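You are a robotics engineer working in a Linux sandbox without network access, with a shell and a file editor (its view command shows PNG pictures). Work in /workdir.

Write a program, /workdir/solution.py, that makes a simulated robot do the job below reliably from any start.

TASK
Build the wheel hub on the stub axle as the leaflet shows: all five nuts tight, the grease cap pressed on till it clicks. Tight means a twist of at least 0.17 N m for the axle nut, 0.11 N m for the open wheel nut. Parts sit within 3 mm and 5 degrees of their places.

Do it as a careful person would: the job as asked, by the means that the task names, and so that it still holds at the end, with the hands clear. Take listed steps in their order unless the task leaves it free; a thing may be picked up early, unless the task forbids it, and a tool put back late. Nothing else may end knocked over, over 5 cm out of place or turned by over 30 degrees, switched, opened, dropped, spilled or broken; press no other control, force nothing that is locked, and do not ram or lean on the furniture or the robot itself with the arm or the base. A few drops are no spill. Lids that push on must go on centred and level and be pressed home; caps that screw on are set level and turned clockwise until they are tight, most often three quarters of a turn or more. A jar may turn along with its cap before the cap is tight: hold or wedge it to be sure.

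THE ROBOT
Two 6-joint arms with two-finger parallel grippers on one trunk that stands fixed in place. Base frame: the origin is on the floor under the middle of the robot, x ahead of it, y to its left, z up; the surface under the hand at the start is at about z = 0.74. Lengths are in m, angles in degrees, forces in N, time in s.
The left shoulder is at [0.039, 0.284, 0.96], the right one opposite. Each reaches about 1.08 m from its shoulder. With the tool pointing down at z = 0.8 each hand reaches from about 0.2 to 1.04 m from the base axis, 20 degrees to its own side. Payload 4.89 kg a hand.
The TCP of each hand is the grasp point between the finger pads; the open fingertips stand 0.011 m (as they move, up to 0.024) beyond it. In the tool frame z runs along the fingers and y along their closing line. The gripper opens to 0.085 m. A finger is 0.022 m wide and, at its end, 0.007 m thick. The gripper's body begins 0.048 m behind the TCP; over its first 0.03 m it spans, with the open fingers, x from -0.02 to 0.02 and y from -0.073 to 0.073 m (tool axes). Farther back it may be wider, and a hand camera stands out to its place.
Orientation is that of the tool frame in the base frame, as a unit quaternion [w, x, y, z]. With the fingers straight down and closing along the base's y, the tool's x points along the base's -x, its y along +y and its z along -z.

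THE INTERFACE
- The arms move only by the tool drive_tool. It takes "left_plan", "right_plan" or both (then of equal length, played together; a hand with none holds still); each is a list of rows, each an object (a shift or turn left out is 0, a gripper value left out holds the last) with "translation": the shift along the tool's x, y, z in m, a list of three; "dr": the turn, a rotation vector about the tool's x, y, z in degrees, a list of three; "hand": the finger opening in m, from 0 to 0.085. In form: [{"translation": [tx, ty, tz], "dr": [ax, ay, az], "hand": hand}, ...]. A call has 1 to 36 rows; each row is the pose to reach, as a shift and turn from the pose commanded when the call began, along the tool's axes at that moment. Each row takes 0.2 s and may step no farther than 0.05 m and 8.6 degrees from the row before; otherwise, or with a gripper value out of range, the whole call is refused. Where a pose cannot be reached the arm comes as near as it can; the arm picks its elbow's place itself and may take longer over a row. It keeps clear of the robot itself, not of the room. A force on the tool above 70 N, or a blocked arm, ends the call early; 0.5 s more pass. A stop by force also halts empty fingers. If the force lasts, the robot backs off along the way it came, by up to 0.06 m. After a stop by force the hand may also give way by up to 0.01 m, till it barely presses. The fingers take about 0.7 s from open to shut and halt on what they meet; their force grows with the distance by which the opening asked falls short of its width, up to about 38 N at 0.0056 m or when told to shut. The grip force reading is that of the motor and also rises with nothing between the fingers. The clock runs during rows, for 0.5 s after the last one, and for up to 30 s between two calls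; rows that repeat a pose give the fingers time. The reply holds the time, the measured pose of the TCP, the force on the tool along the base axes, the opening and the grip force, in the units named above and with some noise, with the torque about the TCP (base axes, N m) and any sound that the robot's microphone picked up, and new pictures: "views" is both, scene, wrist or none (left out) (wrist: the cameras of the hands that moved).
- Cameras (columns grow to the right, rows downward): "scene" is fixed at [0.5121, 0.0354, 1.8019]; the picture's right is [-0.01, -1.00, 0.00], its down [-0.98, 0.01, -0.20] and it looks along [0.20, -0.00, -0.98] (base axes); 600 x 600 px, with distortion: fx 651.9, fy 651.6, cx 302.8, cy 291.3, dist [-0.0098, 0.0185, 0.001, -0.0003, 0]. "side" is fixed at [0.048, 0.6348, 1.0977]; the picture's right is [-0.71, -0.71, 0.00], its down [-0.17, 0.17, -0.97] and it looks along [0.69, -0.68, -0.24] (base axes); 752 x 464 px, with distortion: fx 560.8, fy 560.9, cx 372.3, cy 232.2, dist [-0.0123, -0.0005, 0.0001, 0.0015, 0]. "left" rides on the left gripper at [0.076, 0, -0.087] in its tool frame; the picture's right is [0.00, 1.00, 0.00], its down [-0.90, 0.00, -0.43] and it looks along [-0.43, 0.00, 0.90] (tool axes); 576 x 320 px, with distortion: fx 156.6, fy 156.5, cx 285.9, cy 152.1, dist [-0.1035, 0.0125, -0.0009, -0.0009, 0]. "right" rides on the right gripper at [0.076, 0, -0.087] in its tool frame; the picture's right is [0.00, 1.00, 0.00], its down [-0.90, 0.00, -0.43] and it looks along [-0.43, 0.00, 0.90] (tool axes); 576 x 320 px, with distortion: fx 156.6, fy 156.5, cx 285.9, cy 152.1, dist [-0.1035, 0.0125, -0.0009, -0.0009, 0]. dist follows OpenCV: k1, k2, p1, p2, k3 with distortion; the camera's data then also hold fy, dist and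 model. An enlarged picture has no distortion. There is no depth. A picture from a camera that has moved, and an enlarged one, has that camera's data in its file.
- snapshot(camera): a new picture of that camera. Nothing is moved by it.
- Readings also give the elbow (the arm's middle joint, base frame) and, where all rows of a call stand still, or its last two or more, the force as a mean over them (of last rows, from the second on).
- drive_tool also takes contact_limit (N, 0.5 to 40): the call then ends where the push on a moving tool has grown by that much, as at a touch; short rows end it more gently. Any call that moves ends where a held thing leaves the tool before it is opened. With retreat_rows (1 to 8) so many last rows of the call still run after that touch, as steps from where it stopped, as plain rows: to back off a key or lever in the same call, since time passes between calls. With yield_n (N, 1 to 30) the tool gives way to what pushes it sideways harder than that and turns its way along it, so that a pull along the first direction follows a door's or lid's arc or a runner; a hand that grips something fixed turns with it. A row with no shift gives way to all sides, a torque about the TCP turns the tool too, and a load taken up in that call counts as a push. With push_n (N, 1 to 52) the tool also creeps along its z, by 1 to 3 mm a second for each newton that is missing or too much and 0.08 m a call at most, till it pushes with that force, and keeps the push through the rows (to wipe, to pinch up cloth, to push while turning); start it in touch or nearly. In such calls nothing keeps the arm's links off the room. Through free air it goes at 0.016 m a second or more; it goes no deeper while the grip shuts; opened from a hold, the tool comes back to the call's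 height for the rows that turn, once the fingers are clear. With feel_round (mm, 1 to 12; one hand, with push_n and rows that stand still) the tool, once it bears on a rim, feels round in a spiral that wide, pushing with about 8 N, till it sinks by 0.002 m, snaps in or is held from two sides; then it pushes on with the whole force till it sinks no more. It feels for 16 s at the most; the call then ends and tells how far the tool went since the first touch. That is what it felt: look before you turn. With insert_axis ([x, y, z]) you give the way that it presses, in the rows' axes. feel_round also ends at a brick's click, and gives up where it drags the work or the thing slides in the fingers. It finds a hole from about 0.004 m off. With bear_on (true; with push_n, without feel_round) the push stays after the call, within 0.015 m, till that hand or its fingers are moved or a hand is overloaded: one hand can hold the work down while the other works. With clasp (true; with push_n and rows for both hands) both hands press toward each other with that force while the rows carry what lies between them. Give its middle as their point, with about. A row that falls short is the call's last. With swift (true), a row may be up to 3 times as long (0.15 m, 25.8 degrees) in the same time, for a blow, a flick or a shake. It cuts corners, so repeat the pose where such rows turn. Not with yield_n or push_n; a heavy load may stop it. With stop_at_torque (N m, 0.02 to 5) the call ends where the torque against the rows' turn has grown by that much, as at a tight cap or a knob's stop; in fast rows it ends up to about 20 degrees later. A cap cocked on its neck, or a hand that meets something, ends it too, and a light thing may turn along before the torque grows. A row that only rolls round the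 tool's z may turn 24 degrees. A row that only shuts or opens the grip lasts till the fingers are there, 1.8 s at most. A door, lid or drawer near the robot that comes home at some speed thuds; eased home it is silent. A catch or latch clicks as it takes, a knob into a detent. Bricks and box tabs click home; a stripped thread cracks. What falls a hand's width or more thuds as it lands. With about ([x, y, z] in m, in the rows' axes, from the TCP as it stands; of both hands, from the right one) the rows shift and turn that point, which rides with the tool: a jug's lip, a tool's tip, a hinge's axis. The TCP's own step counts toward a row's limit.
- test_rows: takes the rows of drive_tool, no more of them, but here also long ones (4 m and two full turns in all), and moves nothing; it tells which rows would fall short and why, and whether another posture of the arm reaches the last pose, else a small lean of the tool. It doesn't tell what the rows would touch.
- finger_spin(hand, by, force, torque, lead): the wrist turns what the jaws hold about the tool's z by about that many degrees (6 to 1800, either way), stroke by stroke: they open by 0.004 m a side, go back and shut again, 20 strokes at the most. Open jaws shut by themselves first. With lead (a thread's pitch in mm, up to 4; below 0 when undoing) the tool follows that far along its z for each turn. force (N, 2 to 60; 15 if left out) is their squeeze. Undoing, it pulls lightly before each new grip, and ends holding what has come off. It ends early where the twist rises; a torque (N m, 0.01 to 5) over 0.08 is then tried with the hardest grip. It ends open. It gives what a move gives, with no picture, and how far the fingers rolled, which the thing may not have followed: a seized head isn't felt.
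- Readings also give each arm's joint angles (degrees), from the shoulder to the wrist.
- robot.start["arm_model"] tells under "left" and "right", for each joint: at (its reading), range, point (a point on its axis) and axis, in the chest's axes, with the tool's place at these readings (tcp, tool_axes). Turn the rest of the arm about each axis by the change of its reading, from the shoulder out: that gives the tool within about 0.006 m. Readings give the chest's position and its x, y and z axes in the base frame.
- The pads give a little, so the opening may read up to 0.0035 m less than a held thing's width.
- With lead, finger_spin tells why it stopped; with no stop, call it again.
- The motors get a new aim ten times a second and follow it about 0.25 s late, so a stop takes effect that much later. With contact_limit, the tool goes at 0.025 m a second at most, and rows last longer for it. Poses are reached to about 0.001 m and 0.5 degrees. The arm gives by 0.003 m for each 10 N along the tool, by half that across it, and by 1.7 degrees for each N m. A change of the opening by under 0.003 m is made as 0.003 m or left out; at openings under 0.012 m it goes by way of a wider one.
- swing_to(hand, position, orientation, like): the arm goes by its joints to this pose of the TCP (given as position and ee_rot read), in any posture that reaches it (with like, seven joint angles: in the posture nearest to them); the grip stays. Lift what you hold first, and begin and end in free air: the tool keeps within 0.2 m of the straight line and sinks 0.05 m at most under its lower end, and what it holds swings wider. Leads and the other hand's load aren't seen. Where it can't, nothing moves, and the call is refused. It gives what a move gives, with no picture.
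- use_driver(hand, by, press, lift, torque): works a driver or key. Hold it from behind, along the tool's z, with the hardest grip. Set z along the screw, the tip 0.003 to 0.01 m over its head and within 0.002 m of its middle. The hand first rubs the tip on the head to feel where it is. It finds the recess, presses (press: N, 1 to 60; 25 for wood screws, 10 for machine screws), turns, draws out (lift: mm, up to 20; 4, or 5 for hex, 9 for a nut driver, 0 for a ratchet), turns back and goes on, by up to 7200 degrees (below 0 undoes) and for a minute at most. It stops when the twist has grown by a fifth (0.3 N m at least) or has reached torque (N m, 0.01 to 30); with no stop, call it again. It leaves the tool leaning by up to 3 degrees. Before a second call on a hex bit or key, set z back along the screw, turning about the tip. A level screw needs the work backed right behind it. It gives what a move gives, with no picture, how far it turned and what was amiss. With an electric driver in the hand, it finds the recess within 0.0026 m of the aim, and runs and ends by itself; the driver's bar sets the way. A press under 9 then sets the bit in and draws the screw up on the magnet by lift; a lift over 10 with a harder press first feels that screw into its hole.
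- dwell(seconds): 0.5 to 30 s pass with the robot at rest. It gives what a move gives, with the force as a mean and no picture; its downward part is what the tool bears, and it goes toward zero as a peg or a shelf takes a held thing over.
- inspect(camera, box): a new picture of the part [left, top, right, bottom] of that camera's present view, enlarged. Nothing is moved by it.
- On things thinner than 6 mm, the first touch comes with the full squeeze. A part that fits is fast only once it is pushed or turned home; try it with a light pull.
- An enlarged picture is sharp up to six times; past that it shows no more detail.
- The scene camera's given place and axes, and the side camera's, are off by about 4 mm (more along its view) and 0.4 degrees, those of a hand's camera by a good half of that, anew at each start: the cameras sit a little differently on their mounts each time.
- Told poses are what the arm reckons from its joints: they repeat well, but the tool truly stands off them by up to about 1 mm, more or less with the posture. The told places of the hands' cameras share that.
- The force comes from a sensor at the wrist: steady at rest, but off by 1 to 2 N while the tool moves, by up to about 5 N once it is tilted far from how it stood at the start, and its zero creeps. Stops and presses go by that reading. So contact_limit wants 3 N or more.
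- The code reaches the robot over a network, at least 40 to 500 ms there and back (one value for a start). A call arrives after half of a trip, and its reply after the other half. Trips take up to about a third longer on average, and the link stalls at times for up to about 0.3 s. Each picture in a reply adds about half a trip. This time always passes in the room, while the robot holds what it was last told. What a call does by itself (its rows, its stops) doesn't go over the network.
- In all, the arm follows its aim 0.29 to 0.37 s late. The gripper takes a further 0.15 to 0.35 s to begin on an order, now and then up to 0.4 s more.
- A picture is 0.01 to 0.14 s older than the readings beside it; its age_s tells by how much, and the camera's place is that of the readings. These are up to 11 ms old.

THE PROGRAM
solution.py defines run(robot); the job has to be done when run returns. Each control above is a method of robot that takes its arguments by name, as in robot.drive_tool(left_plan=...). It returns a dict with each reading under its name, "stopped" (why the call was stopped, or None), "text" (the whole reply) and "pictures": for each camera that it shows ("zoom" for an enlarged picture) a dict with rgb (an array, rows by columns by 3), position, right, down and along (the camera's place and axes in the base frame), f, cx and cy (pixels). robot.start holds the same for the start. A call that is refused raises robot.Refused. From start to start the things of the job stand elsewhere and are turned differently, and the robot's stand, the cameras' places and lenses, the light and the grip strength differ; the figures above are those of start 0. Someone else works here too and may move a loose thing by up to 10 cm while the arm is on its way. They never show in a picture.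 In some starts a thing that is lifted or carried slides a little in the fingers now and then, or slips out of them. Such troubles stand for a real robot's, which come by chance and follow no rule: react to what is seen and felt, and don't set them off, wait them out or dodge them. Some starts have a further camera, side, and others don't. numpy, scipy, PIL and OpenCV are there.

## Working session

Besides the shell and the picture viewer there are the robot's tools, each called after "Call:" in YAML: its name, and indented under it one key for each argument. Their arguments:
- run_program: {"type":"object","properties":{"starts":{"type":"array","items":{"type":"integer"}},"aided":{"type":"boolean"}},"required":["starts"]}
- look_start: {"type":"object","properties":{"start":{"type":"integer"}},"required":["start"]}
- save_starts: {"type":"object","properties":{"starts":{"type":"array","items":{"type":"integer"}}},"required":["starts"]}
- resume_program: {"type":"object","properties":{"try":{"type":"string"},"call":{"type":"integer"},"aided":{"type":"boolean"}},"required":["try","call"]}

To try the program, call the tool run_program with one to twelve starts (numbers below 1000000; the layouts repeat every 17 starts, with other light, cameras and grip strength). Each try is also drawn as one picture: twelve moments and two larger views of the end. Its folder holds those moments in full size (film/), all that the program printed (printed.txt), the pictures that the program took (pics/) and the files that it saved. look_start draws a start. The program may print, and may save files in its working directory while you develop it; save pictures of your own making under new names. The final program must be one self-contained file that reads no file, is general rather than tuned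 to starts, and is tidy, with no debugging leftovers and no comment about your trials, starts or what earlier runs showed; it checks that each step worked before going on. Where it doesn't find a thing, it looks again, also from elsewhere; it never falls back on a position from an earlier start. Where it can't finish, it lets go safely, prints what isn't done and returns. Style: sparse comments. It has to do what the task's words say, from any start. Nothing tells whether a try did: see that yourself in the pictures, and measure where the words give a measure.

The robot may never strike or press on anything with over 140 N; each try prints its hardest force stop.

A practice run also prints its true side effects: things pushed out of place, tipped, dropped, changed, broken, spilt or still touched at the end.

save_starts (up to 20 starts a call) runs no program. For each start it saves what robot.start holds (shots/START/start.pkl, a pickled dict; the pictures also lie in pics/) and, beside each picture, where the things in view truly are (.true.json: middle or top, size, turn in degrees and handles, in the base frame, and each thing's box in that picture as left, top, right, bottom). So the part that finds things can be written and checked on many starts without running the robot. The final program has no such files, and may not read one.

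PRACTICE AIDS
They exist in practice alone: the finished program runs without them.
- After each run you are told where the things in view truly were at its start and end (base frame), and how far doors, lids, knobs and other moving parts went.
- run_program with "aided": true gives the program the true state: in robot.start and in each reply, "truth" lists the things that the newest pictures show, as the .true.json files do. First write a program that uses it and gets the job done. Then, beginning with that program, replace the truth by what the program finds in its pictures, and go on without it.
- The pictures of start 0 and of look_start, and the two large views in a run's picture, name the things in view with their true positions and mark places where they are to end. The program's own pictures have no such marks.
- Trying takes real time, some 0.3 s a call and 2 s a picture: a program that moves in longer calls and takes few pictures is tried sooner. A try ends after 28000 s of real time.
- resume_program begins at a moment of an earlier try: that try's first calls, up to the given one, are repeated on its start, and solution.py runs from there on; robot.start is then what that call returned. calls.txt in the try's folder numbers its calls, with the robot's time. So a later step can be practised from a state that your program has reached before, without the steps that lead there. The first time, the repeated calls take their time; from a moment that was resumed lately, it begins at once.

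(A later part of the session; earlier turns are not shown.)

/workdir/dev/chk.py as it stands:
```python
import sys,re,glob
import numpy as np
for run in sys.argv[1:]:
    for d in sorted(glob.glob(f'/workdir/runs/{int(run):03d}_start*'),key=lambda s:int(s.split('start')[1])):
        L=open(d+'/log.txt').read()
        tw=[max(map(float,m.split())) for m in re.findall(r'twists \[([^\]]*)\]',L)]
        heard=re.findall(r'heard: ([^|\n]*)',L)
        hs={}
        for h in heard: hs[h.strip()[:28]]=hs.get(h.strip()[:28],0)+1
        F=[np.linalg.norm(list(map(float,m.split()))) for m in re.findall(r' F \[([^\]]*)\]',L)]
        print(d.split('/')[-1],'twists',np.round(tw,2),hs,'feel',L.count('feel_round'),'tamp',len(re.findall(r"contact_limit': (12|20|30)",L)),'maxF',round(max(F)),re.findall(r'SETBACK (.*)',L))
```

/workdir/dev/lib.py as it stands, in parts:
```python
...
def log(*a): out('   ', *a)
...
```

```bash
cd /workdir && python3 dev/chk.py 22 && for s in 77 78 80 83; do echo == $s; grep -B4 "SETBACK" runs/022_start$s/log.txt | cut -c1-220; done
```

```text
022_start75 twists [0.3  0.34 0.34 0.34 0.35] {'snap': 1} feel 0 tamp 0 maxF 24 ['the spacer is not where it was seen']
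022_start76 twists [0.29 0.37 0.31 0.34 0.39] {'snap': 1} feel 0 tamp 0 maxF 24 []
022_start77 twists [0.28 0.3  0.35 0.33 0.33 0.35] {'snap': 1} feel 0 tamp 0 maxF 14 ['the axle nut slipped out of the fingers', 'the axle nut slipped out of the fingers']
022_start78 twists [0.29 0.29 0.34 0.29 0.32 0.32] {'snap': 1} feel 0 tamp 0 maxF 24 ['the hub slipped out of the fingers']
022_start79 twists [0.29 0.32 0.36 0.38 0.36 0.33] {'snap': 1} feel 0 tamp 0 maxF 24 ['the wheel nut slipped out of the fingers']
022_start80 twists [0.28 0.34 0.3  0.38 0.38 0.37] {'snap': 1} feel 0 tamp 1 maxF 24 ['the spacer is not where it was seen', 'the grease cap slipped out of the fingers']
022_start81 twists [0.28 0.3  0.37 0.35 0.3  0.38] {'snap': 1} feel 0 tamp 0 maxF 24 ['the grease cap is not where it was seen']
022_start82 twists [0.3  0.31 0.33 0.36 0.3 ] {'snap': 1} feel 0 tamp 0 maxF 24 ['the axle nut slipped out of the fingers']
022_start83 twists [0.28 0.3  0.32 0.42 0.35] {'snap': 1} feel 0 tamp 1 maxF 24 ['the spacer slipped out of the fingers', 'the wheel nut slipped out of the fingers']
022_start84 twists [0.3  0.32 0.39 0.33 0.36 0.38] {'snap': 1} feel 0 tamp 0 maxF 24 []
022_start85 twists [0.26 0.38 0.28 0.37 0.28] {'snap': 1} feel 2 tamp 0 maxF 13 ['the spacer is not where it was seen']
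022_start86 twists [0.31 0.3  0.36 0.37 0.35 0.34] {'snap': 1} feel 0 tamp 0 maxF 13 []
== 77
[181] 366.1 L drive_ n10  {'contact_limit': 8} [620.2 186.6 767.8] yaw -32.5 [-0.2  0.3] F [-0.6 -0.4  0.3] T [ 0.06 -0.08  0.01] w 37.7 g 0.0 
[182] 367.7 L drive_ n1 h0  [620.1 186.6 767.9] yaw -32.5 [ 0.2 -0.2] F [-0.9 -0.3  0. ] T [ 0.06 -0.14  0.  ] w 23.9 g 34.1 
[183] 368.9 L drive_ n1   [620.1 186.6 767.9] yaw -32.5 [ 0.2 -0.2] F [-1.1 -0.3 -0.2] T [ 0.05 -0.13  0.01] w 23.9 g 34.0 
[184] 371.1 L drive_ n10   [620.4 186.6 854.2] yaw -32.5 [-0.1  0.1] F [-0.8 -0.4 -0.4] T [ 0.06 -0.12  0.  ] w 0.0 g 27.3 stopped in row 7 (left hand): the held thing left the tool
    SETBACK the axle nut slipped out of the fingers
--
[213] 419.6 L drive_ n10  {'contact_limit': 8} [628.2 173.5 767.8] yaw -40.3 [-0.  -0.1] F [-1.  -0.7 -0.1] T [ 0.11 -0.13  0.02] w 36.9 g 0.0 
[214] 421.4 L drive_ n1 h0  [628.2 173.6 768. ] yaw -40.3 [-0.  -0.1] F [-1.  -0.7 -0.2] T [ 0.11 -0.1   0.01] w 23.9 g 34.0 
[215] 422.6 L drive_ n1   [628.2 173.6 768. ] yaw -40.3 [-0.  -0.1] F [-1.  -0.8 -0.1] T [ 0.12 -0.15  0.01] w 23.9 g 33.8 
[216] 424.5 L drive_ n10   [628.9 173.7 837. ] yaw -40.3 [-0.  -0.1] F [-0.7 -0.7 -0.7] T [ 0.11 -0.09 -0.01] w 0.0 g 27.7 stopped in row 6 (left hand): the held thing left the tool
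    SETBACK the axle nut slipped out of the fingers
== 78
[87] 156.4 L drive_ n13  {'contact_limit': 8} [796.7 452.3 789.3] yaw 9.9 [-0.1 -0. ] F [-0.1 -0.4  1.5] T [ 0.04 -0.01 -0.02] w 71.2 g 0.0 
[88] 158.6 L drive_ n1 h0  [796.7 452.4 789.2] yaw 9.9 [-0.1 -0. ] F [ 0.1 -0.5  1.7] T [ 0.29  0.   -0.04] w 57.5 g 28.3 
[89] 159.6 L drive_ n1   [796.8 452.4 789.2] yaw 9.9 [ 0. -0.] F [ 0.1 -0.3  1.6] T [-0.15  0.04  0.01] w 57.5 g 28.7 
[90] 161.2 L drive_ n8   [796.7 452.7 859.2] yaw 9.9 [ 0.  -0.1] F [-0.5 -0.1  1. ] T [ 0.02 -0.07 -0.02] w 37.2 g 2.1 stopped in row 5 (left hand): the held thing left the tool
    SETBACK the hub slipped out of the fingers
== 80
    grip <tool [612.7 290.5 770.7] yaw 180.0 lean [ 0. -0.] m 0.00> room 16.3
[40] 75.6 L drive_ n6 h41  [612.4 290.6 887.6] yaw -0.2 [-0.2  0.2] F [ 0.3 -0.3  0.5] T [0.06 0.03 0.01] w 41.3 g 0.1 
[41] 79.4 L drive_ n15  {'contact_limit': 8} [613.3 290.5 820.1] yaw -0.2 [-0.2  0.2] F [-0.2  0.1  0.5] T [-0.01 -0.04  0.  ] w 41.3 g 0.0 
    look <spacer [612.7 290.5 739. ] yaw -0.0 lean [ 0. -0.] m 0.98> -> <spacer [617.9 279.6 752.8] yaw 88.9 lean [-89.8   5.1] m 0.15> [0.04, 0.15, 0.14]
    SETBACK the spacer is not where it was seen
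--
[237] 603.7 L drive_ n13  {'contact_limit': 8} [ 688.4 -178.   771.7] yaw -29.8 [-0.1 -0.1] F [ 0.7 -0.3  0.4] T [0.04 0.1  0.01] w 73.3 g 0.1 
[238] 605.8 L drive_ n1 h0  [ 688.4 -178.   771.8] yaw -29.8 [-0.1 -0.1] F [ 0.5 -0.2  0.4] T [0.02 0.07 0.  ] w 59.5 g 25.1 
[239] 606.9 L drive_ n1   [ 688.4 -178.   771.8] yaw -29.8 [-0.3 -0.1] F [ 0.5 -0.2  0.4] T [0.06 0.07 0.01] w 59.5 g 24.8 
[240] 609.1 L drive_ n10   [ 688.4 -178.1  881.8] yaw -29.9 [ 0.1 -0. ] F [ 0.2 -0.1  0.3] T [ 0.01  0.02 -0.01] w 25.6 g 1.7 stopped in row 9 (left hand): the held thing left the tool
    SETBACK the grease cap slipped out of the fingers
== 83
[45] 90.1 R drive_ n11  {'contact_limit': 8} [ 726.8 -337.4  770.6] yaw -0.2 [0.1 0.1] F [0.  0.1 0.3] T [0.   0.   0.01] w 41.1 g 0.0 
[46] 91.5 R drive_ n1 h0  [ 726.9 -337.6  770.7] yaw 0.2 [-0.2 -0.1] F [0.  0.1 0.6] T [-0.06 -0.02  0.01] w 27.8 g 23.8 
[47] 92.5 R drive_ n1   [ 726.9 -337.5  770.7] yaw 0.2 [-0.2 -0.1] F [0.2 0.  0.9] T [-0.02 -0.01  0.02] w 27.8 g 22.5 
[48] 94.1 R drive_ n6   [ 726.6 -337.4  838.4] yaw 0.2 [-0.2 -0. ] F [ 0.1  0.1 -0.1] T [-0.02  0.03 -0.01] w 0.0 g 12.6 stopped in row 6 (right hand): the held thing left the tool
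    SETBACK the spacer slipped out of the fingers
--
[375] 1183.2 L drive_ n10  {'contact_limit': 8} [ 559.6 -288.   772.1] yaw -0.7 [-0.2 -0.2] F [0.4 0.6 0.2] T [-0.09  0.05  0.02] w 31.8 g 0.1 
[376] 1184.7 L drive_ n1 h0  [ 559.6 -288.   772.2] yaw -0.7 [ 0.3 -0. ] F [0.  1.  0.3] T [-0.16 -0.08  0.01] w 19.2 g 22.7 
[377] 1185.7 L drive_ n1   [ 559.6 -288.   772.2] yaw -0.7 [ 0.3 -0. ] F [-0.   0.9  0.3] T [-0.18  0.    0.01] w 19.2 g 22.9 
[378] 1187.5 L drive_ n10   [ 560.1 -287.7  855.4] yaw -0.7 [ 0.2 -0. ] F [0.3 0.5 0.2] T [-0.09  0.04  0.  ] w 0.0 g 17.5 stopped in row 7 (left hand): the held thing left the tool
    SETBACK the wheel nut slipped out of the fingers
```

```bash
cd /workdir && cat > dev/slips.py <<'EOF'
import re,glob,numpy as np
for d in sorted(glob.glob('/workdir/runs/01[58]_start*')+glob.glob('/workdir/runs/0[2-9]*_start*')):
    try: L=open(d+'/log.txt').read().split('\n')
    except: continue
    p0=None;t0=0
    for i,l in enumerate(L):
        m=re.match(r'\[(\d+)\] ([\d.]+) (.) drive_ n\d+ (h\d+)?.*?\[([^\]]*)\] yaw',l)
        if not m: continue
        p=np.array(list(map(float,m.group(5).split())))
        if m.group(4)=='h0': p0=p;t0=float(m.group(2));n0=int(m.group(1))
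        if 'left the tool' in l:
            print(d.split('/')[-1],m.group(1),m.group(3),'d',(p-p0).round(0),f'dt {float(m.group(2))-t0:.1f} calls {int(m.group(1))-n0}',L[i+1].strip()[8:30])
EOF
python3 dev/slips.py
```

```text
015_start31 169 L d [-0. -0. 98.] dt 3.0 calls 2 the bearing slipped ou
015_start31 374 R d [ 11. 110. 124.] dt 5.1 calls 3 the axle nut slipped o
015_start32 62 L d [-0. -0. 70.] dt 2.4 calls 2 the spacer slipped out
015_start33 33 L d [ -0.   0. 109.] dt 3.0 calls 2 the hand was stopped o
015_start33 294 R d [-18.  79. 124.] dt 5.1 calls 3 the wheel nut slipped 
015_start38 52 R d [ -1.   1. 124.] dt 4.4 calls 2 the spacer slipped out
015_start40 340 R d [-198.   23.   69.] dt 8.5 calls 4 the hand met something
018_start44 30 L d [-0.  0. 67.] dt 2.5 calls 2 the bearing slipped ou
018_start47 94 R d [ 0.  0. 50.] dt 2.7 calls 2 the bearing slipped ou
018_start47 302 L d [ 48. 139. 125.] dt 5.3 calls 3 the wheel nut slipped 
018_start47 449 R d [-0.  0. 49.] dt 2.6 calls 2 the wheel nut slipped 
018_start47 496 L d [-0.  0. 62.] dt 2.7 calls 2 the wheel nut slipped 
018_start48 346 L d [-1.  0. 72.] dt 2.6 calls 2 the wheel nut slipped 
018_start48 393 L d [-0. -0. 79.] dt 2.6 calls 2 the wheel nut slipped 
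018_start50 339 L d [ 0.  0. 63.] dt 2.7 calls 2 the wheel nut slipped 
020_start55 95 L d [  25. -229.  121.] dt 5.7 calls 3 the hub slipped out of
020_start61 107 R d [-127.   54.   49.] dt 4.9 calls 3 the bearing slipped ou
020_start63 342 L d [-0.  0. 89.] dt 3.3 calls 2 the wheel nut slipped 
021_start74 190 R d [ 0. -0. 50.] dt 2.8 calls 2 the bearing slipped ou
021_start74 373 L d [ 0.  0. 73.] dt 2.9 calls 2 the wheel nut slipped 
022_start77 184 L d [ 0.  0. 86.] dt 3.4 calls 2 the axle nut slipped o
022_start77 216 L d [ 1.  0. 69.] dt 3.1 calls 2 the axle nut slipped o
022_start78 90 L d [ 0.  0. 70.] dt 2.6 calls 2 the hub slipped out of
022_start79 373 R d [-139.  128.   49.] dt 4.9 calls 3 the wheel nut slipped 
022_start80 240 L d [  0.  -0. 110.] dt 3.3 calls 2 the grease cap slipped
022_start82 216 L d [-1.  0. 69.] dt 2.7 calls 2 the axle nut slipped o
022_start83 48 R d [-0.  0. 68.] dt 2.6 calls 2 the spacer slipped out
022_start83 378 L d [ 0.  0. 83.] dt 2.8 calls 2 the wheel nut slipped 
```

Call:
run_program:
  starts: [87,88,89,90,91,92,93,94,95,96,97,98]

```text
start 87: the program ran to its end; ended at 1750 s after 552 calls; force stops 0; side effects: none; picture: runs/023_start87/film.png
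truly, at the start (base frame, m): sealed bearing middle [0.928, 0.181, 0.747], turned -179.0 degrees; sealed bearing middle [0.698, 0.003, 0.747], turned -154.0 degrees; spacer tube middle [0.619, 0.144, 0.751], turned 158.0 degrees; wheel hub middle [0.821, 0.406, 0.766], turned -109.0 degrees; thrust washer middle [0.716, -0.088, 0.759], turned -70.0 degrees; axle nut middle [0.921, 0.1, 0.747], turned -87.0 degrees; grease cap middle [0.848, -0.037, 0.756], turned -107.0 degrees; open wheel nut middle [0.694, 0.249, 0.749], turned 129.0 degrees; open wheel nut middle [0.936, -0.184, 0.749], turned -29.0 degrees; open wheel nut middle [0.729, -0.206, 0.749], turned -121.0 degrees; open wheel nut middle [0.838, -0.152, 0.749], turned 177.0 degrees; washer peg middle [0.716, -0.088, 0.751], turned -70.0 degrees
truly, at the end (base frame, m): sealed bearing middle [0.77, 0.15, 0.823], turned 173.0 degrees; sealed bearing middle [0.77, 0.15, 0.787], turned -147.0 degrees; spacer tube middle [0.77, 0.15, 0.805], turned 154.0 degrees; wheel hub middle [0.771, 0.15, 0.806], turned -144.0 degrees; thrust washer middle [0.77, 0.149, 0.832], turned -17.0 degrees; axle nut middle [0.77, 0.15, 0.84], turned -138.0 degrees; grease cap middle [0.771, 0.15, 0.84], turned -101.0 degrees; open wheel nut middle [0.84, 0.139, 0.813], turned 142.0 degrees; open wheel nut middle [0.76, 0.081, 0.813], turned 111.0 degrees; open wheel nut middle [0.701, 0.16, 0.813], turned -98.0 degrees; open wheel nut middle [0.781, 0.219, 0.813], turned 112.0 degrees
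setback: the bearing slipped out of the fingers
setback: the bearing is not where it was seen
setback: the hub slipped out of the fingers
setback: the wheel nut slipped out of the fingers

start 88: the program ran to its end; ended at 1402 s after 354 calls; force stops 0; side effects: none; picture: runs/023_start88/film.png
truly, at the start (base frame, m): sealed bearing middle [0.843, 0.19, 0.747], turned -146.0 degrees; sealed bearing middle [0.601, 0.021, 0.747], turned -19.0 degrees; spacer tube middle [0.695, 0.095, 0.751], turned -20.0 degrees; wheel hub middle [0.724, 0.459, 0.766], turned 153.0 degrees; thrust washer middle [0.716, -0.181, 0.759], turned -109.0 degrees; axle nut middle [0.585, -0.08, 0.747], turned -141.0 degrees; grease cap middle [0.781, 0.054, 0.756], turned -54.0 degrees; open wheel nut middle [0.554, -0.162, 0.749], turned 158.0 degrees; open wheel nut middle [0.584, 0.222, 0.749], turned -111.0 degrees; open wheel nut middle [0.85, -0.049, 0.749], turned -67.0 degrees; open wheel nut middle [0.747, -0.107, 0.749], turned 170.0 degrees; washer peg middle [0.716, -0.181, 0.751], turned -109.0 degrees
truly, at the end (base frame, m): sealed bearing middle [0.72, 0.2, 0.787], turned -145.0 degrees; sealed bearing middle [0.72, 0.2, 0.823], turned -12.0 degrees; spacer tube middle [0.72, 0.2, 0.805], turned 6.0 degrees; wheel hub middle [0.721, 0.2, 0.806], turned 128.0 degrees; thrust washer middle [0.72, 0.2, 0.832], turned -104.0 degrees; axle nut middle [0.72, 0.2, 0.84], turned -130.0 degrees; grease cap middle [0.721, 0.2, 0.84], turned -49.0 degrees; open wheel nut middle [0.729, 0.269, 0.813], turned -65.0 degrees; open wheel nut middle [0.79, 0.191, 0.813], turned -96.0 degrees; open wheel nut middle [0.712, 0.13, 0.813], turned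 -125.0 degrees; open wheel nut middle [0.651, 0.208, 0.813], turned -155.0 degrees

start 89: the program ran to its end; ended at 1627 s after 471 calls; force stops 0; side effects: none; picture: runs/023_start89/film.png
truly, at the start (base frame, m): sealed bearing middle [0.784, 0.072, 0.747], turned 154.0 degrees; sealed bearing middle [0.782, -0.135, 0.747], turned 26.0 degrees; spacer tube middle [0.696, -0.314, 0.751], turned 90.0 degrees; wheel hub middle [0.641, 0.377, 0.766], turned -52.0 degrees; thrust washer middle [0.565, -0.291, 0.759], turned -68.0 degrees; axle nut middle [0.76, -0.295, 0.747], turned -22.0 degrees; grease cap middle [0.562, -0.035, 0.756], turned 156.0 degrees; open wheel nut middle [0.849, -0.203, 0.749], turned 78.0 degrees; open wheel nut middle [0.694, -0.053, 0.749], turned -48.0 degrees; open wheel nut middle [0.771, -0.008, 0.749], turned -51.0 degrees; open wheel nut middle [0.949, -0.223, 0.749], turned -37.0 degrees; washer peg middle [0.565, -0.291, 0.751], turned -68.0 degrees
truly, at the end (base frame, m): sealed bearing middle [0.67, 0.1, 0.787], turned 173.0 degrees; sealed bearing middle [0.67, 0.1, 0.823], turned 40.0 degrees; spacer tube middle [0.67, 0.1, 0.805], turned 99.0 degrees; wheel hub middle [0.67, 0.1, 0.806], turned -86.0 degrees; thrust washer middle [0.671, 0.1, 0.831], turned -29.0 degrees; axle nut middle [0.67, 0.1, 0.84], turned -93.0 degrees; grease cap middle [0.67, 0.1, 0.84], turned 155.0 degrees; open wheel nut middle [0.717, 0.152, 0.813], turned 139.0 degrees; open wheel nut middle [0.618, 0.146, 0.813], turned -150.0 degrees; open wheel nut middle [0.723, 0.054, 0.813], turned -69.0 degrees; open wheel nut middle [0.624, 0.047, 0.813], turned 19.0 degrees; washer peg middle [0.565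, -0.291, 0.751], turned -68.0 degrees
setback: the spacer is not where it was seen
setback: the wheel nut slipped out of the fingers

start 90: the program ran to its end; ended at 1848 s after 526 calls; force stops 0; side effects: none; picture: runs/023_start90/film.png
truly, at the start (base frame, m): sealed bearing middle [0.816, 0.014, 0.747], turned 54.0 degrees; sealed bearing middle [0.586, 0.214, 0.747], turned -115.0 degrees; spacer tube middle [0.576, 0.037, 0.751], turned -177.0 degrees; wheel hub middle [0.8, 0.366, 0.766], turned 125.0 degrees; thrust washer middle [0.591, -0.136, 0.759], turned -62.0 degrees; axle nut middle [0.924, 0.01, 0.747], turned -130.0 degrees; grease cap middle [0.894, -0.193, 0.756], turned -36.0 degrees; open wheel nut middle [0.723, -0.001, 0.749], turned 23.0 degrees; open wheel nut middle [0.596, -0.06, 0.749], turned 6.0 degrees; open wheel nut middle [0.928, -0.085, 0.749], turned 162.0 degrees; open wheel nut middle [0.771, -0.299, 0.749], turned -147.0 degrees; washer peg middle [0.591, -0.136, 0.751], turned -62.0 degrees
truly, at the end (base frame, m): sealed bearing middle [0.72, 0.15, 0.787], turned 59.0 degrees; sealed bearing middle [0.72, 0.15, 0.823], turned 144.0 degrees; spacer tube middle [0.72, 0.15, 0.805], turned 171.0 degrees; wheel hub middle [0.721, 0.15, 0.806], turned 98.0 degrees; thrust washer middle [0.721, 0.15, 0.832], turned -33.0 degrees; axle nut middle [0.72, 0.15, 0.84], turned -144.0 degrees; grease cap middle [0.721, 0.15, 0.84], turned -31.0 degrees; open wheel nut middle [0.776, 0.107, 0.813], turned 54.0 degrees; open wheel nut middle [0.665, 0.192, 0.813], turned -7.0 degrees; open wheel nut middle [0.763, 0.205, 0.813], turned -95.0 degrees; open wheel nut middle [0.678, 0.094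, 0.813], turned -96.0 degrees
setback: the bearing slipped out of the fingers
setback: the spacer slipped out of the fingers
setback: the wheel nut is not where it was seen

start 91: the program ran to its end; ended at 1522 s after 446 calls; force stops 0; side effects: none; picture: runs/023_start91/film.png
truly, at the start (base frame, m): sealed bearing middle [0.668, 0.014, 0.747], turned 1.0 degrees; sealed bearing middle [0.785, -0.069, 0.747], turned -174.0 degrees; spacer tube middle [0.935, 0.234, 0.751], turned -112.0 degrees; wheel hub middle [0.728, 0.318, 0.766], turned -158.0 degrees; thrust washer middle [0.676, -0.171, 0.759], turned -70.0 degrees; axle nut middle [0.847, -0.026, 0.747], turned -108.0 degrees; grease cap middle [0.919, -0.1, 0.756], turned 97.0 degrees; open wheel nut middle [0.985, 0.041, 0.749], turned 129.0 degrees; open wheel nut middle [0.88, 0.038, 0.749], turned -22.0 degrees; open wheel nut middle [0.92, 0.011, 0.749], turned 15.0 degrees; open wheel nut middle [0.701, 0.153, 0.749], turned -168.0 degrees; washer peg middle [0.676, -0.171, 0.751], turned -70.0 degrees
truly, at the end (base frame, m): sealed bearing middle [0.82, 0.15, 0.787], turned 8.0 degrees; sealed bearing middle [0.82, 0.15, 0.823], turned -169.0 degrees; spacer tube middle [0.82, 0.15, 0.805], turned -116.0 degrees; wheel hub middle [0.82, 0.15, 0.806], turned 175.0 degrees; thrust washer middle [0.82, 0.15, 0.832], turned -17.0 degrees; axle nut middle [0.82, 0.15, 0.84], turned -74.0 degrees; grease cap middle [0.82, 0.15, 0.84], turned 102.0 degrees; open wheel nut middle [0.767, 0.104, 0.813], turned -168.0 degrees; open wheel nut middle [0.866, 0.096, 0.813], turned -79.0 degrees; open wheel nut middle [0.874, 0.195, 0.813], turned 71.0 degrees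; open wheel nut middle [0.775, 0.203, 0.813], turned 162.0 degrees

start 92: the program ran to its end; ended at 1594 s after 429 calls; force stops 0; side effects: none; picture: runs/023_start92/film.png
truly, at the start (base frame, m): sealed bearing middle [0.815, 0.211, 0.747], turned 76.0 degrees; sealed bearing middle [0.748, -0.088, 0.747], turned 128.0 degrees; spacer tube middle [0.712, -0.222, 0.751], turned 111.0 degrees; wheel hub middle [0.65, 0.344, 0.766], turned 88.0 degrees; thrust washer middle [0.613, -0.275, 0.759], turned -101.0 degrees; axle nut middle [0.854, 0.052, 0.747], turned -109.0 degrees; grease cap middle [0.926, -0.259, 0.756], turned 87.0 degrees; open wheel nut middle [0.747, 0.196, 0.749], turned 72.0 degrees; open wheel nut middle [0.548, -0.065, 0.749], turned 148.0 degrees; open wheel nut middle [0.587, -0.018, 0.749], turned 59.0 degrees; open wheel nut middle [0.621, -0.171, 0.749], turned 29.0 degrees; washer peg middle [0.613, -0.275, 0.751], turned -101.0 degrees
truly, at the end (base frame, m): sealed bearing middle [0.72, 0.1, 0.787], turned 68.0 degrees; sealed bearing middle [0.72, 0.1, 0.823], turned 128.0 degrees; spacer tube middle [0.72, 0.1, 0.805], turned 109.0 degrees; wheel hub middle [0.721, 0.1, 0.806], turned 53.0 degrees; thrust washer middle [0.72, 0.1, 0.832], turned -28.0 degrees; axle nut middle [0.72, 0.1, 0.84], turned -143.0 degrees; grease cap middle [0.721, 0.1, 0.84], turned 84.0 degrees; open wheel nut middle [0.651, 0.09, 0.813], turned 160.0 degrees; open wheel nut middle [0.731, 0.031, 0.813], turned 70.0 degrees; open wheel nut middle [0.79, 0.11, 0.813], turned 100.0 degrees; open wheel nut middle [0.71, 0.169, 0.813], turned 10.0 degrees
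setback: the fingers did not close squarely on the spacer

start 93: the program ran to its end; ended at 1752 s after 530 calls; force stops 0; side effects: none; picture: runs/023_start93/film.png
truly, at the start (base frame, m): sealed bearing middle [0.653, -0.013, 0.747], turned 37.0 degrees; sealed bearing middle [0.923, 0.186, 0.747], turned 43.0 degrees; spacer tube middle [0.864, 0.075, 0.751], turned 177.0 degrees; wheel hub middle [0.726, 0.403, 0.766], turned -78.0 degrees; thrust washer middle [0.673, -0.112, 0.759], turned -99.0 degrees; axle nut middle [0.761, 0.058, 0.747], turned 5.0 degrees; grease cap middle [0.945, -0.17, 0.756], turned 33.0 degrees; open wheel nut middle [1.008, 0.214, 0.749], turned 87.0 degrees; open wheel nut middle [0.775, 0.139, 0.749], turned -130.0 degrees; open wheel nut middle [0.927, 0.313, 0.749], turned 153.0 degrees; open wheel nut middle [0.977, 0.105, 0.749], turned 46.0 degrees; washer peg middle [0.673, -0.112, 0.751], turned -99.0 degrees
truly, at the end (base frame, m): sealed bearing middle [0.82, 0.25, 0.787], turned 52.0 degrees; sealed bearing middle [0.82, 0.25, 0.823], turned 34.0 degrees; spacer tube middle [0.82, 0.25, 0.805], turned 178.0 degrees; wheel hub middle [0.82, 0.25, 0.806], turned -111.0 degrees; thrust washer middle [0.821, 0.25, 0.831], turned -105.0 degrees; axle nut middle [0.82, 0.25, 0.84], turned -19.0 degrees; grease cap middle [0.82, 0.25, 0.84], turned 56.0 degrees; open wheel nut middle [0.849, 0.186, 0.813], turned 86.0 degrees; open wheel nut middle [0.757, 0.221, 0.813], turned -64.0 degrees; open wheel nut middle [0.884, 0.279, 0.813], turned 175.0 degrees; open wheel nut middle [0.792, 0.314, 0.813], turned -35.0 degrees
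setback: the bearing jams on its way down
setback: the fingers did not close squarely on the bearing

start 94: the program ran to its end; ended at 1582 s after 422 calls; force stops 0; side effects: none; picture: runs/023_start94/film.png
truly, at the start (base frame, m): sealed bearing middle [0.651, -0.113, 0.747], turned -54.0 degrees; sealed bearing middle [0.729, -0.059, 0.747], turned -85.0 degrees; spacer tube middle [0.828, 0.056, 0.751], turned -89.0 degrees; wheel hub middle [0.685, 0.317, 0.766], turned 175.0 degrees; thrust washer middle [0.748, -0.144, 0.759], turned -94.0 degrees; axle nut middle [0.62, 0.187, 0.747], turned 118.0 degrees; grease cap middle [0.815, -0.063, 0.756], turned 174.0 degrees; open wheel nut middle [0.61, 0.075, 0.749], turned -161.0 degrees; open wheel nut middle [0.613, 0.128, 0.749], turned -143.0 degrees; open wheel nut middle [0.764, -0.278, 0.749], turned 92.0 degrees; open wheel nut middle [0.628, -0.193, 0.749], turned -43.0 degrees; washer peg middle [0.748, -0.144, 0.751], turned -94.0 degrees
truly, at the end (base frame, m): sealed bearing middle [0.72, 0.1, 0.787], turned -44.0 degrees; sealed bearing middle [0.72, 0.1, 0.823], turned -71.0 degrees; spacer tube middle [0.72, 0.1, 0.805], turned -109.0 degrees; wheel hub middle [0.72, 0.1, 0.806], turned 144.0 degrees; thrust washer middle [0.72, 0.1, 0.832], turned -125.0 degrees; axle nut middle [0.72, 0.1, 0.84], turned 95.0 degrees; grease cap middle [0.72, 0.1, 0.84], turned -175.0 degrees; open wheel nut middle [0.651, 0.09, 0.813], turned -80.0 degrees; open wheel nut middle [0.79, 0.11, 0.813], turned -80.0 degrees; open wheel nut middle [0.731, 0.031, 0.813], turned 9.0 degrees; open wheel nut middle [0.71, 0.169, 0.813], turned -110.0 degrees

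start 95: the program ran to its end; ended at 1573 s after 407 calls; force stops 0; side effects: none; picture: runs/023_start95/film.png
truly, at the start (base frame, m): sealed bearing middle [0.899, -0.13, 0.747], turned 52.0 degrees; sealed bearing middle [0.791, 0.081, 0.747], turned -62.0 degrees; spacer tube middle [0.606, 0.304, 0.751], turned -5.0 degrees; wheel hub middle [0.796, 0.452, 0.766], turned -175.0 degrees; thrust washer middle [0.573, -0.133, 0.759], turned -128.0 degrees; axle nut middle [0.662, 0.011, 0.747], turned -158.0 degrees; grease cap middle [0.981, -0.013, 0.756], turned 20.0 degrees; open wheel nut middle [0.566, 0.239, 0.749], turned 55.0 degrees; open wheel nut middle [0.63, 0.117, 0.749], turned -103.0 degrees; open wheel nut middle [0.674, 0.076, 0.749], turned -21.0 degrees; open wheel nut middle [0.671, -0.087, 0.749], turned 63.0 degrees; washer peg middle [0.573, -0.133, 0.751], turned -128.0 degrees
truly, at the end (base frame, m): sealed bearing middle [0.72, 0.25, 0.823], turned 68.0 degrees; sealed bearing middle [0.72, 0.25, 0.787], turned -56.0 degrees; spacer tube middle [0.72, 0.25, 0.805], turned -13.0 degrees; wheel hub middle [0.72, 0.25, 0.806], turned 154.0 degrees; thrust washer middle [0.72, 0.249, 0.832], turned -105.0 degrees; axle nut middle [0.72, 0.25, 0.84], turned 163.0 degrees; grease cap middle [0.72, 0.25, 0.84], turned 1.0 degrees; open wheel nut middle [0.654, 0.227, 0.813], turned 51.0 degrees; open wheel nut middle [0.786, 0.273, 0.813], turned -69.0 degrees; open wheel nut middle [0.744, 0.184, 0.813], turned -40.0 degrees; open wheel nut middle [0.697, 0.316, 0.813], turned 20.0 degrees
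setback: the bearing is not where it was seen

start 96: the program ran to its end; ended at 1783 s after 466 calls; force stops 0; side effects: none; picture: runs/023_start96/film.png
truly, at the start (base frame, m): sealed bearing middle [0.838, -0.256, 0.747], turned 176.0 degrees; sealed bearing middle [0.654, 0.043, 0.747], turned -109.0 degrees; spacer tube middle [1.025, -0.146, 0.751], turned 54.0 degrees; wheel hub middle [0.817, 0.223, 0.766], turned 65.0 degrees; thrust washer middle [0.657, -0.28, 0.759], turned -122.0 degrees; axle nut middle [0.717, -0.126, 0.747], turned 104.0 degrees; grease cap middle [0.676, -0.033, 0.756], turned 88.0 degrees; open wheel nut middle [0.808, -0.051, 0.749], turned -108.0 degrees; open wheel nut middle [0.89, -0.12, 0.749], turned 41.0 degrees; open wheel nut middle [0.901, -0.221, 0.749], turned 12.0 degrees; open wheel nut middle [0.589, -0.211, 0.749], turned -97.0 degrees; washer peg middle [0.657, -0.28, 0.751], turned -122.0 degrees
truly, at the end (base frame, m): sealed bearing middle [0.77, 0.1, 0.823], turned 180.0 degrees; sealed bearing middle [0.77, 0.1, 0.787], turned -106.0 degrees; spacer tube middle [0.77, 0.1, 0.805], turned 72.0 degrees; wheel hub middle [0.77, 0.1, 0.806], turned 38.0 degrees; thrust washer middle [0.771, 0.1, 0.831], turned -124.0 degrees; axle nut middle [0.77, 0.1, 0.84], turned 88.0 degrees; grease cap middle [0.77, 0.1, 0.84], turned 59.0 degrees; open wheel nut middle [0.84, 0.091, 0.813], turned -35.0 degrees; open wheel nut middle [0.779, 0.169, 0.813], turned -6.0 degrees; open wheel nut middle [0.762, 0.03, 0.813], turned -67.0 degrees; open wheel nut middle [0.701, 0.108, 0.813], turned -96.0 degrees
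setback: the wheel nut slipped out of the fingers

start 97: the program ran to its end; ended at 1416 s after 385 calls; force stops 0; side effects: none; picture: runs/023_start97/film.png
truly, at the start (base frame, m): sealed bearing middle [0.914, 0.24, 0.747], turned 113.0 degrees; sealed bearing middle [0.776, 0.006, 0.747], turned -105.0 degrees; spacer tube middle [0.613, 0.292, 0.751], turned 38.0 degrees; wheel hub middle [0.832, 0.393, 0.766], turned -171.0 degrees; thrust washer middle [0.768, -0.079, 0.759], turned -89.0 degrees; axle nut middle [0.686, -0.057, 0.747], turned -97.0 degrees; grease cap middle [0.797, -0.222, 0.756], turned 100.0 degrees; open wheel nut middle [0.846, 0.083, 0.749], turned -134.0 degrees; open wheel nut middle [0.683, 0.038, 0.749], turned -118.0 degrees; open wheel nut middle [0.624, 0.1, 0.749], turned -149.0 degrees; open wheel nut middle [0.903, -0.119, 0.749], turned -113.0 degrees; washer peg middle [0.768, -0.079, 0.751], turned -89.0 degrees
truly, at the end (base frame, m): sealed bearing middle [0.77, 0.2, 0.787], turned 114.0 degrees; sealed bearing middle [0.77, 0.2, 0.823], turned -94.0 degrees; spacer tube middle [0.77, 0.2, 0.805], turned 26.0 degrees; wheel hub middle [0.77, 0.2, 0.806], turned 167.0 degrees; thrust washer middle [0.77, 0.2, 0.832], turned -109.0 degrees; axle nut middle [0.77, 0.2, 0.84], turned -140.0 degrees; grease cap middle [0.77, 0.2, 0.84], turned 109.0 degrees; open wheel nut middle [0.829, 0.237, 0.813], turned 124.0 degrees; open wheel nut middle [0.808, 0.141, 0.813], turned -146.0 degrees; open wheel nut middle [0.733, 0.259, 0.813], turned -147.0 degrees; open wheel nut middle [0.711, 0.162, 0.813], turned 3.0 degrees

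start 98: the program ran to its end; ended at 1460 s after 398 calls; force stops 0; side effects: none; picture: runs/023_start98/film.png
truly, at the start (base frame, m): sealed bearing middle [0.567, -0.028, 0.747], turned 81.0 degrees; sealed bearing middle [0.887, -0.04, 0.747], turned 99.0 degrees; spacer tube middle [0.835, 0.132, 0.751], turned -117.0 degrees; wheel hub middle [0.602, 0.153, 0.766], turned 122.0 degrees; thrust washer middle [0.568, -0.15, 0.759], turned -83.0 degrees; axle nut middle [0.76, 0.014, 0.747], turned -14.0 degrees; grease cap middle [0.72, -0.3, 0.756], turned -134.0 degrees; open wheel nut middle [0.685, -0.162, 0.749], turned -122.0 degrees; open wheel nut middle [0.862, 0.056, 0.749], turned -92.0 degrees; open wheel nut middle [0.639, -0.018, 0.749], turned 102.0 degrees; open wheel nut middle [0.851, -0.138, 0.749], turned 19.0 degrees; washer peg middle [0.568, -0.15, 0.751], turned -83.0 degrees
truly, at the end (base frame, m): sealed bearing middle [0.72, 0.15, 0.787], turned 94.0 degrees; sealed bearing middle [0.72, 0.15, 0.823], turned 108.0 degrees; spacer tube middle [0.72, 0.15, 0.805], turned -105.0 degrees; wheel hub middle [0.721, 0.15, 0.806], turned 110.0 degrees; thrust washer middle [0.72, 0.149, 0.831], turned -31.0 degrees; axle nut middle [0.72, 0.15, 0.84], turned -27.0 degrees; grease cap middle [0.721, 0.15, 0.84], turned -115.0 degrees; open wheel nut middle [0.784, 0.12, 0.813], turned -113.0 degrees; open wheel nut middle [0.657, 0.18, 0.813], turned -114.0 degrees; open wheel nut middle [0.75, 0.213, 0.813], turned -144.0 degrees; open wheel nut middle [0.691, 0.086, 0.813], turned 95.0 degrees
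```

```bash
cd /workdir && python3 dev/chk.py 23
```

```text
023_start87 twists [0.28 0.36 0.29 0.35 0.31] {'snap': 1} feel 0 tamp 0 maxF 24 ['the bearing slipped out of the fingers', 'the bearing is not where it was seen', 'the hub slipped out of the fingers', 'the wheel nut slipped out of the fingers']
023_start88 twists [0.27 0.39 0.35 0.33 0.31] {'snap': 1} feel 0 tamp 1 maxF 24 []
023_start89 twists [0.28 0.28 0.31 0.4  0.34 0.35] {'snap': 1} feel 0 tamp 0 maxF 15 ['the spacer is not where it was seen', 'the wheel nut slipped out of the fingers']
023_start90 twists [0.27 0.32 0.34 0.34 0.39 0.36] {'snap': 1} feel 0 tamp 0 maxF 24 ['the bearing slipped out of the fingers', 'the spacer slipped out of the fingers', 'the wheel nut is not where it was seen']
023_start91 twists [0.3  0.36 0.35 0.33 0.35] {'snap': 1} feel 0 tamp 0 maxF 24 []
023_start92 twists [0.29 0.38 0.32 0.36 0.32] {'snap': 1} feel 0 tamp 0 maxF 24 ['the fingers did not close squarely on the spacer']
023_start93 twists [0.29 0.31 0.34 0.34 0.32 0.31] {'snap': 1} feel 3 tamp 0 maxF 24 ['the bearing jams on its way down', 'the fingers did not close squarely on the bearing']
023_start94 twists [0.32 0.36 0.31 0.33 0.3 ] {'snap': 1} feel 1 tamp 0 maxF 24 []
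023_start95 twists [0.26 0.29 0.33 0.33 0.33 0.29] {'snap': 1} feel 0 tamp 0 maxF 24 ['the bearing is not where it was seen']
023_start96 twists [0.29 0.31 0.33 0.37 0.33 0.36] {'snap': 1} feel 0 tamp 0 maxF 24 ['the wheel nut slipped out of the fingers']
023_start97 twists [0.3  0.3  0.29 0.35 0.39 0.34] {'snap': 1} feel 0 tamp 0 maxF 34 []
023_start98 twists [0.25 0.33 0.39 0.31 0.32 0.33] {'snap': 1} feel 0 tamp 0 maxF 13 []
```

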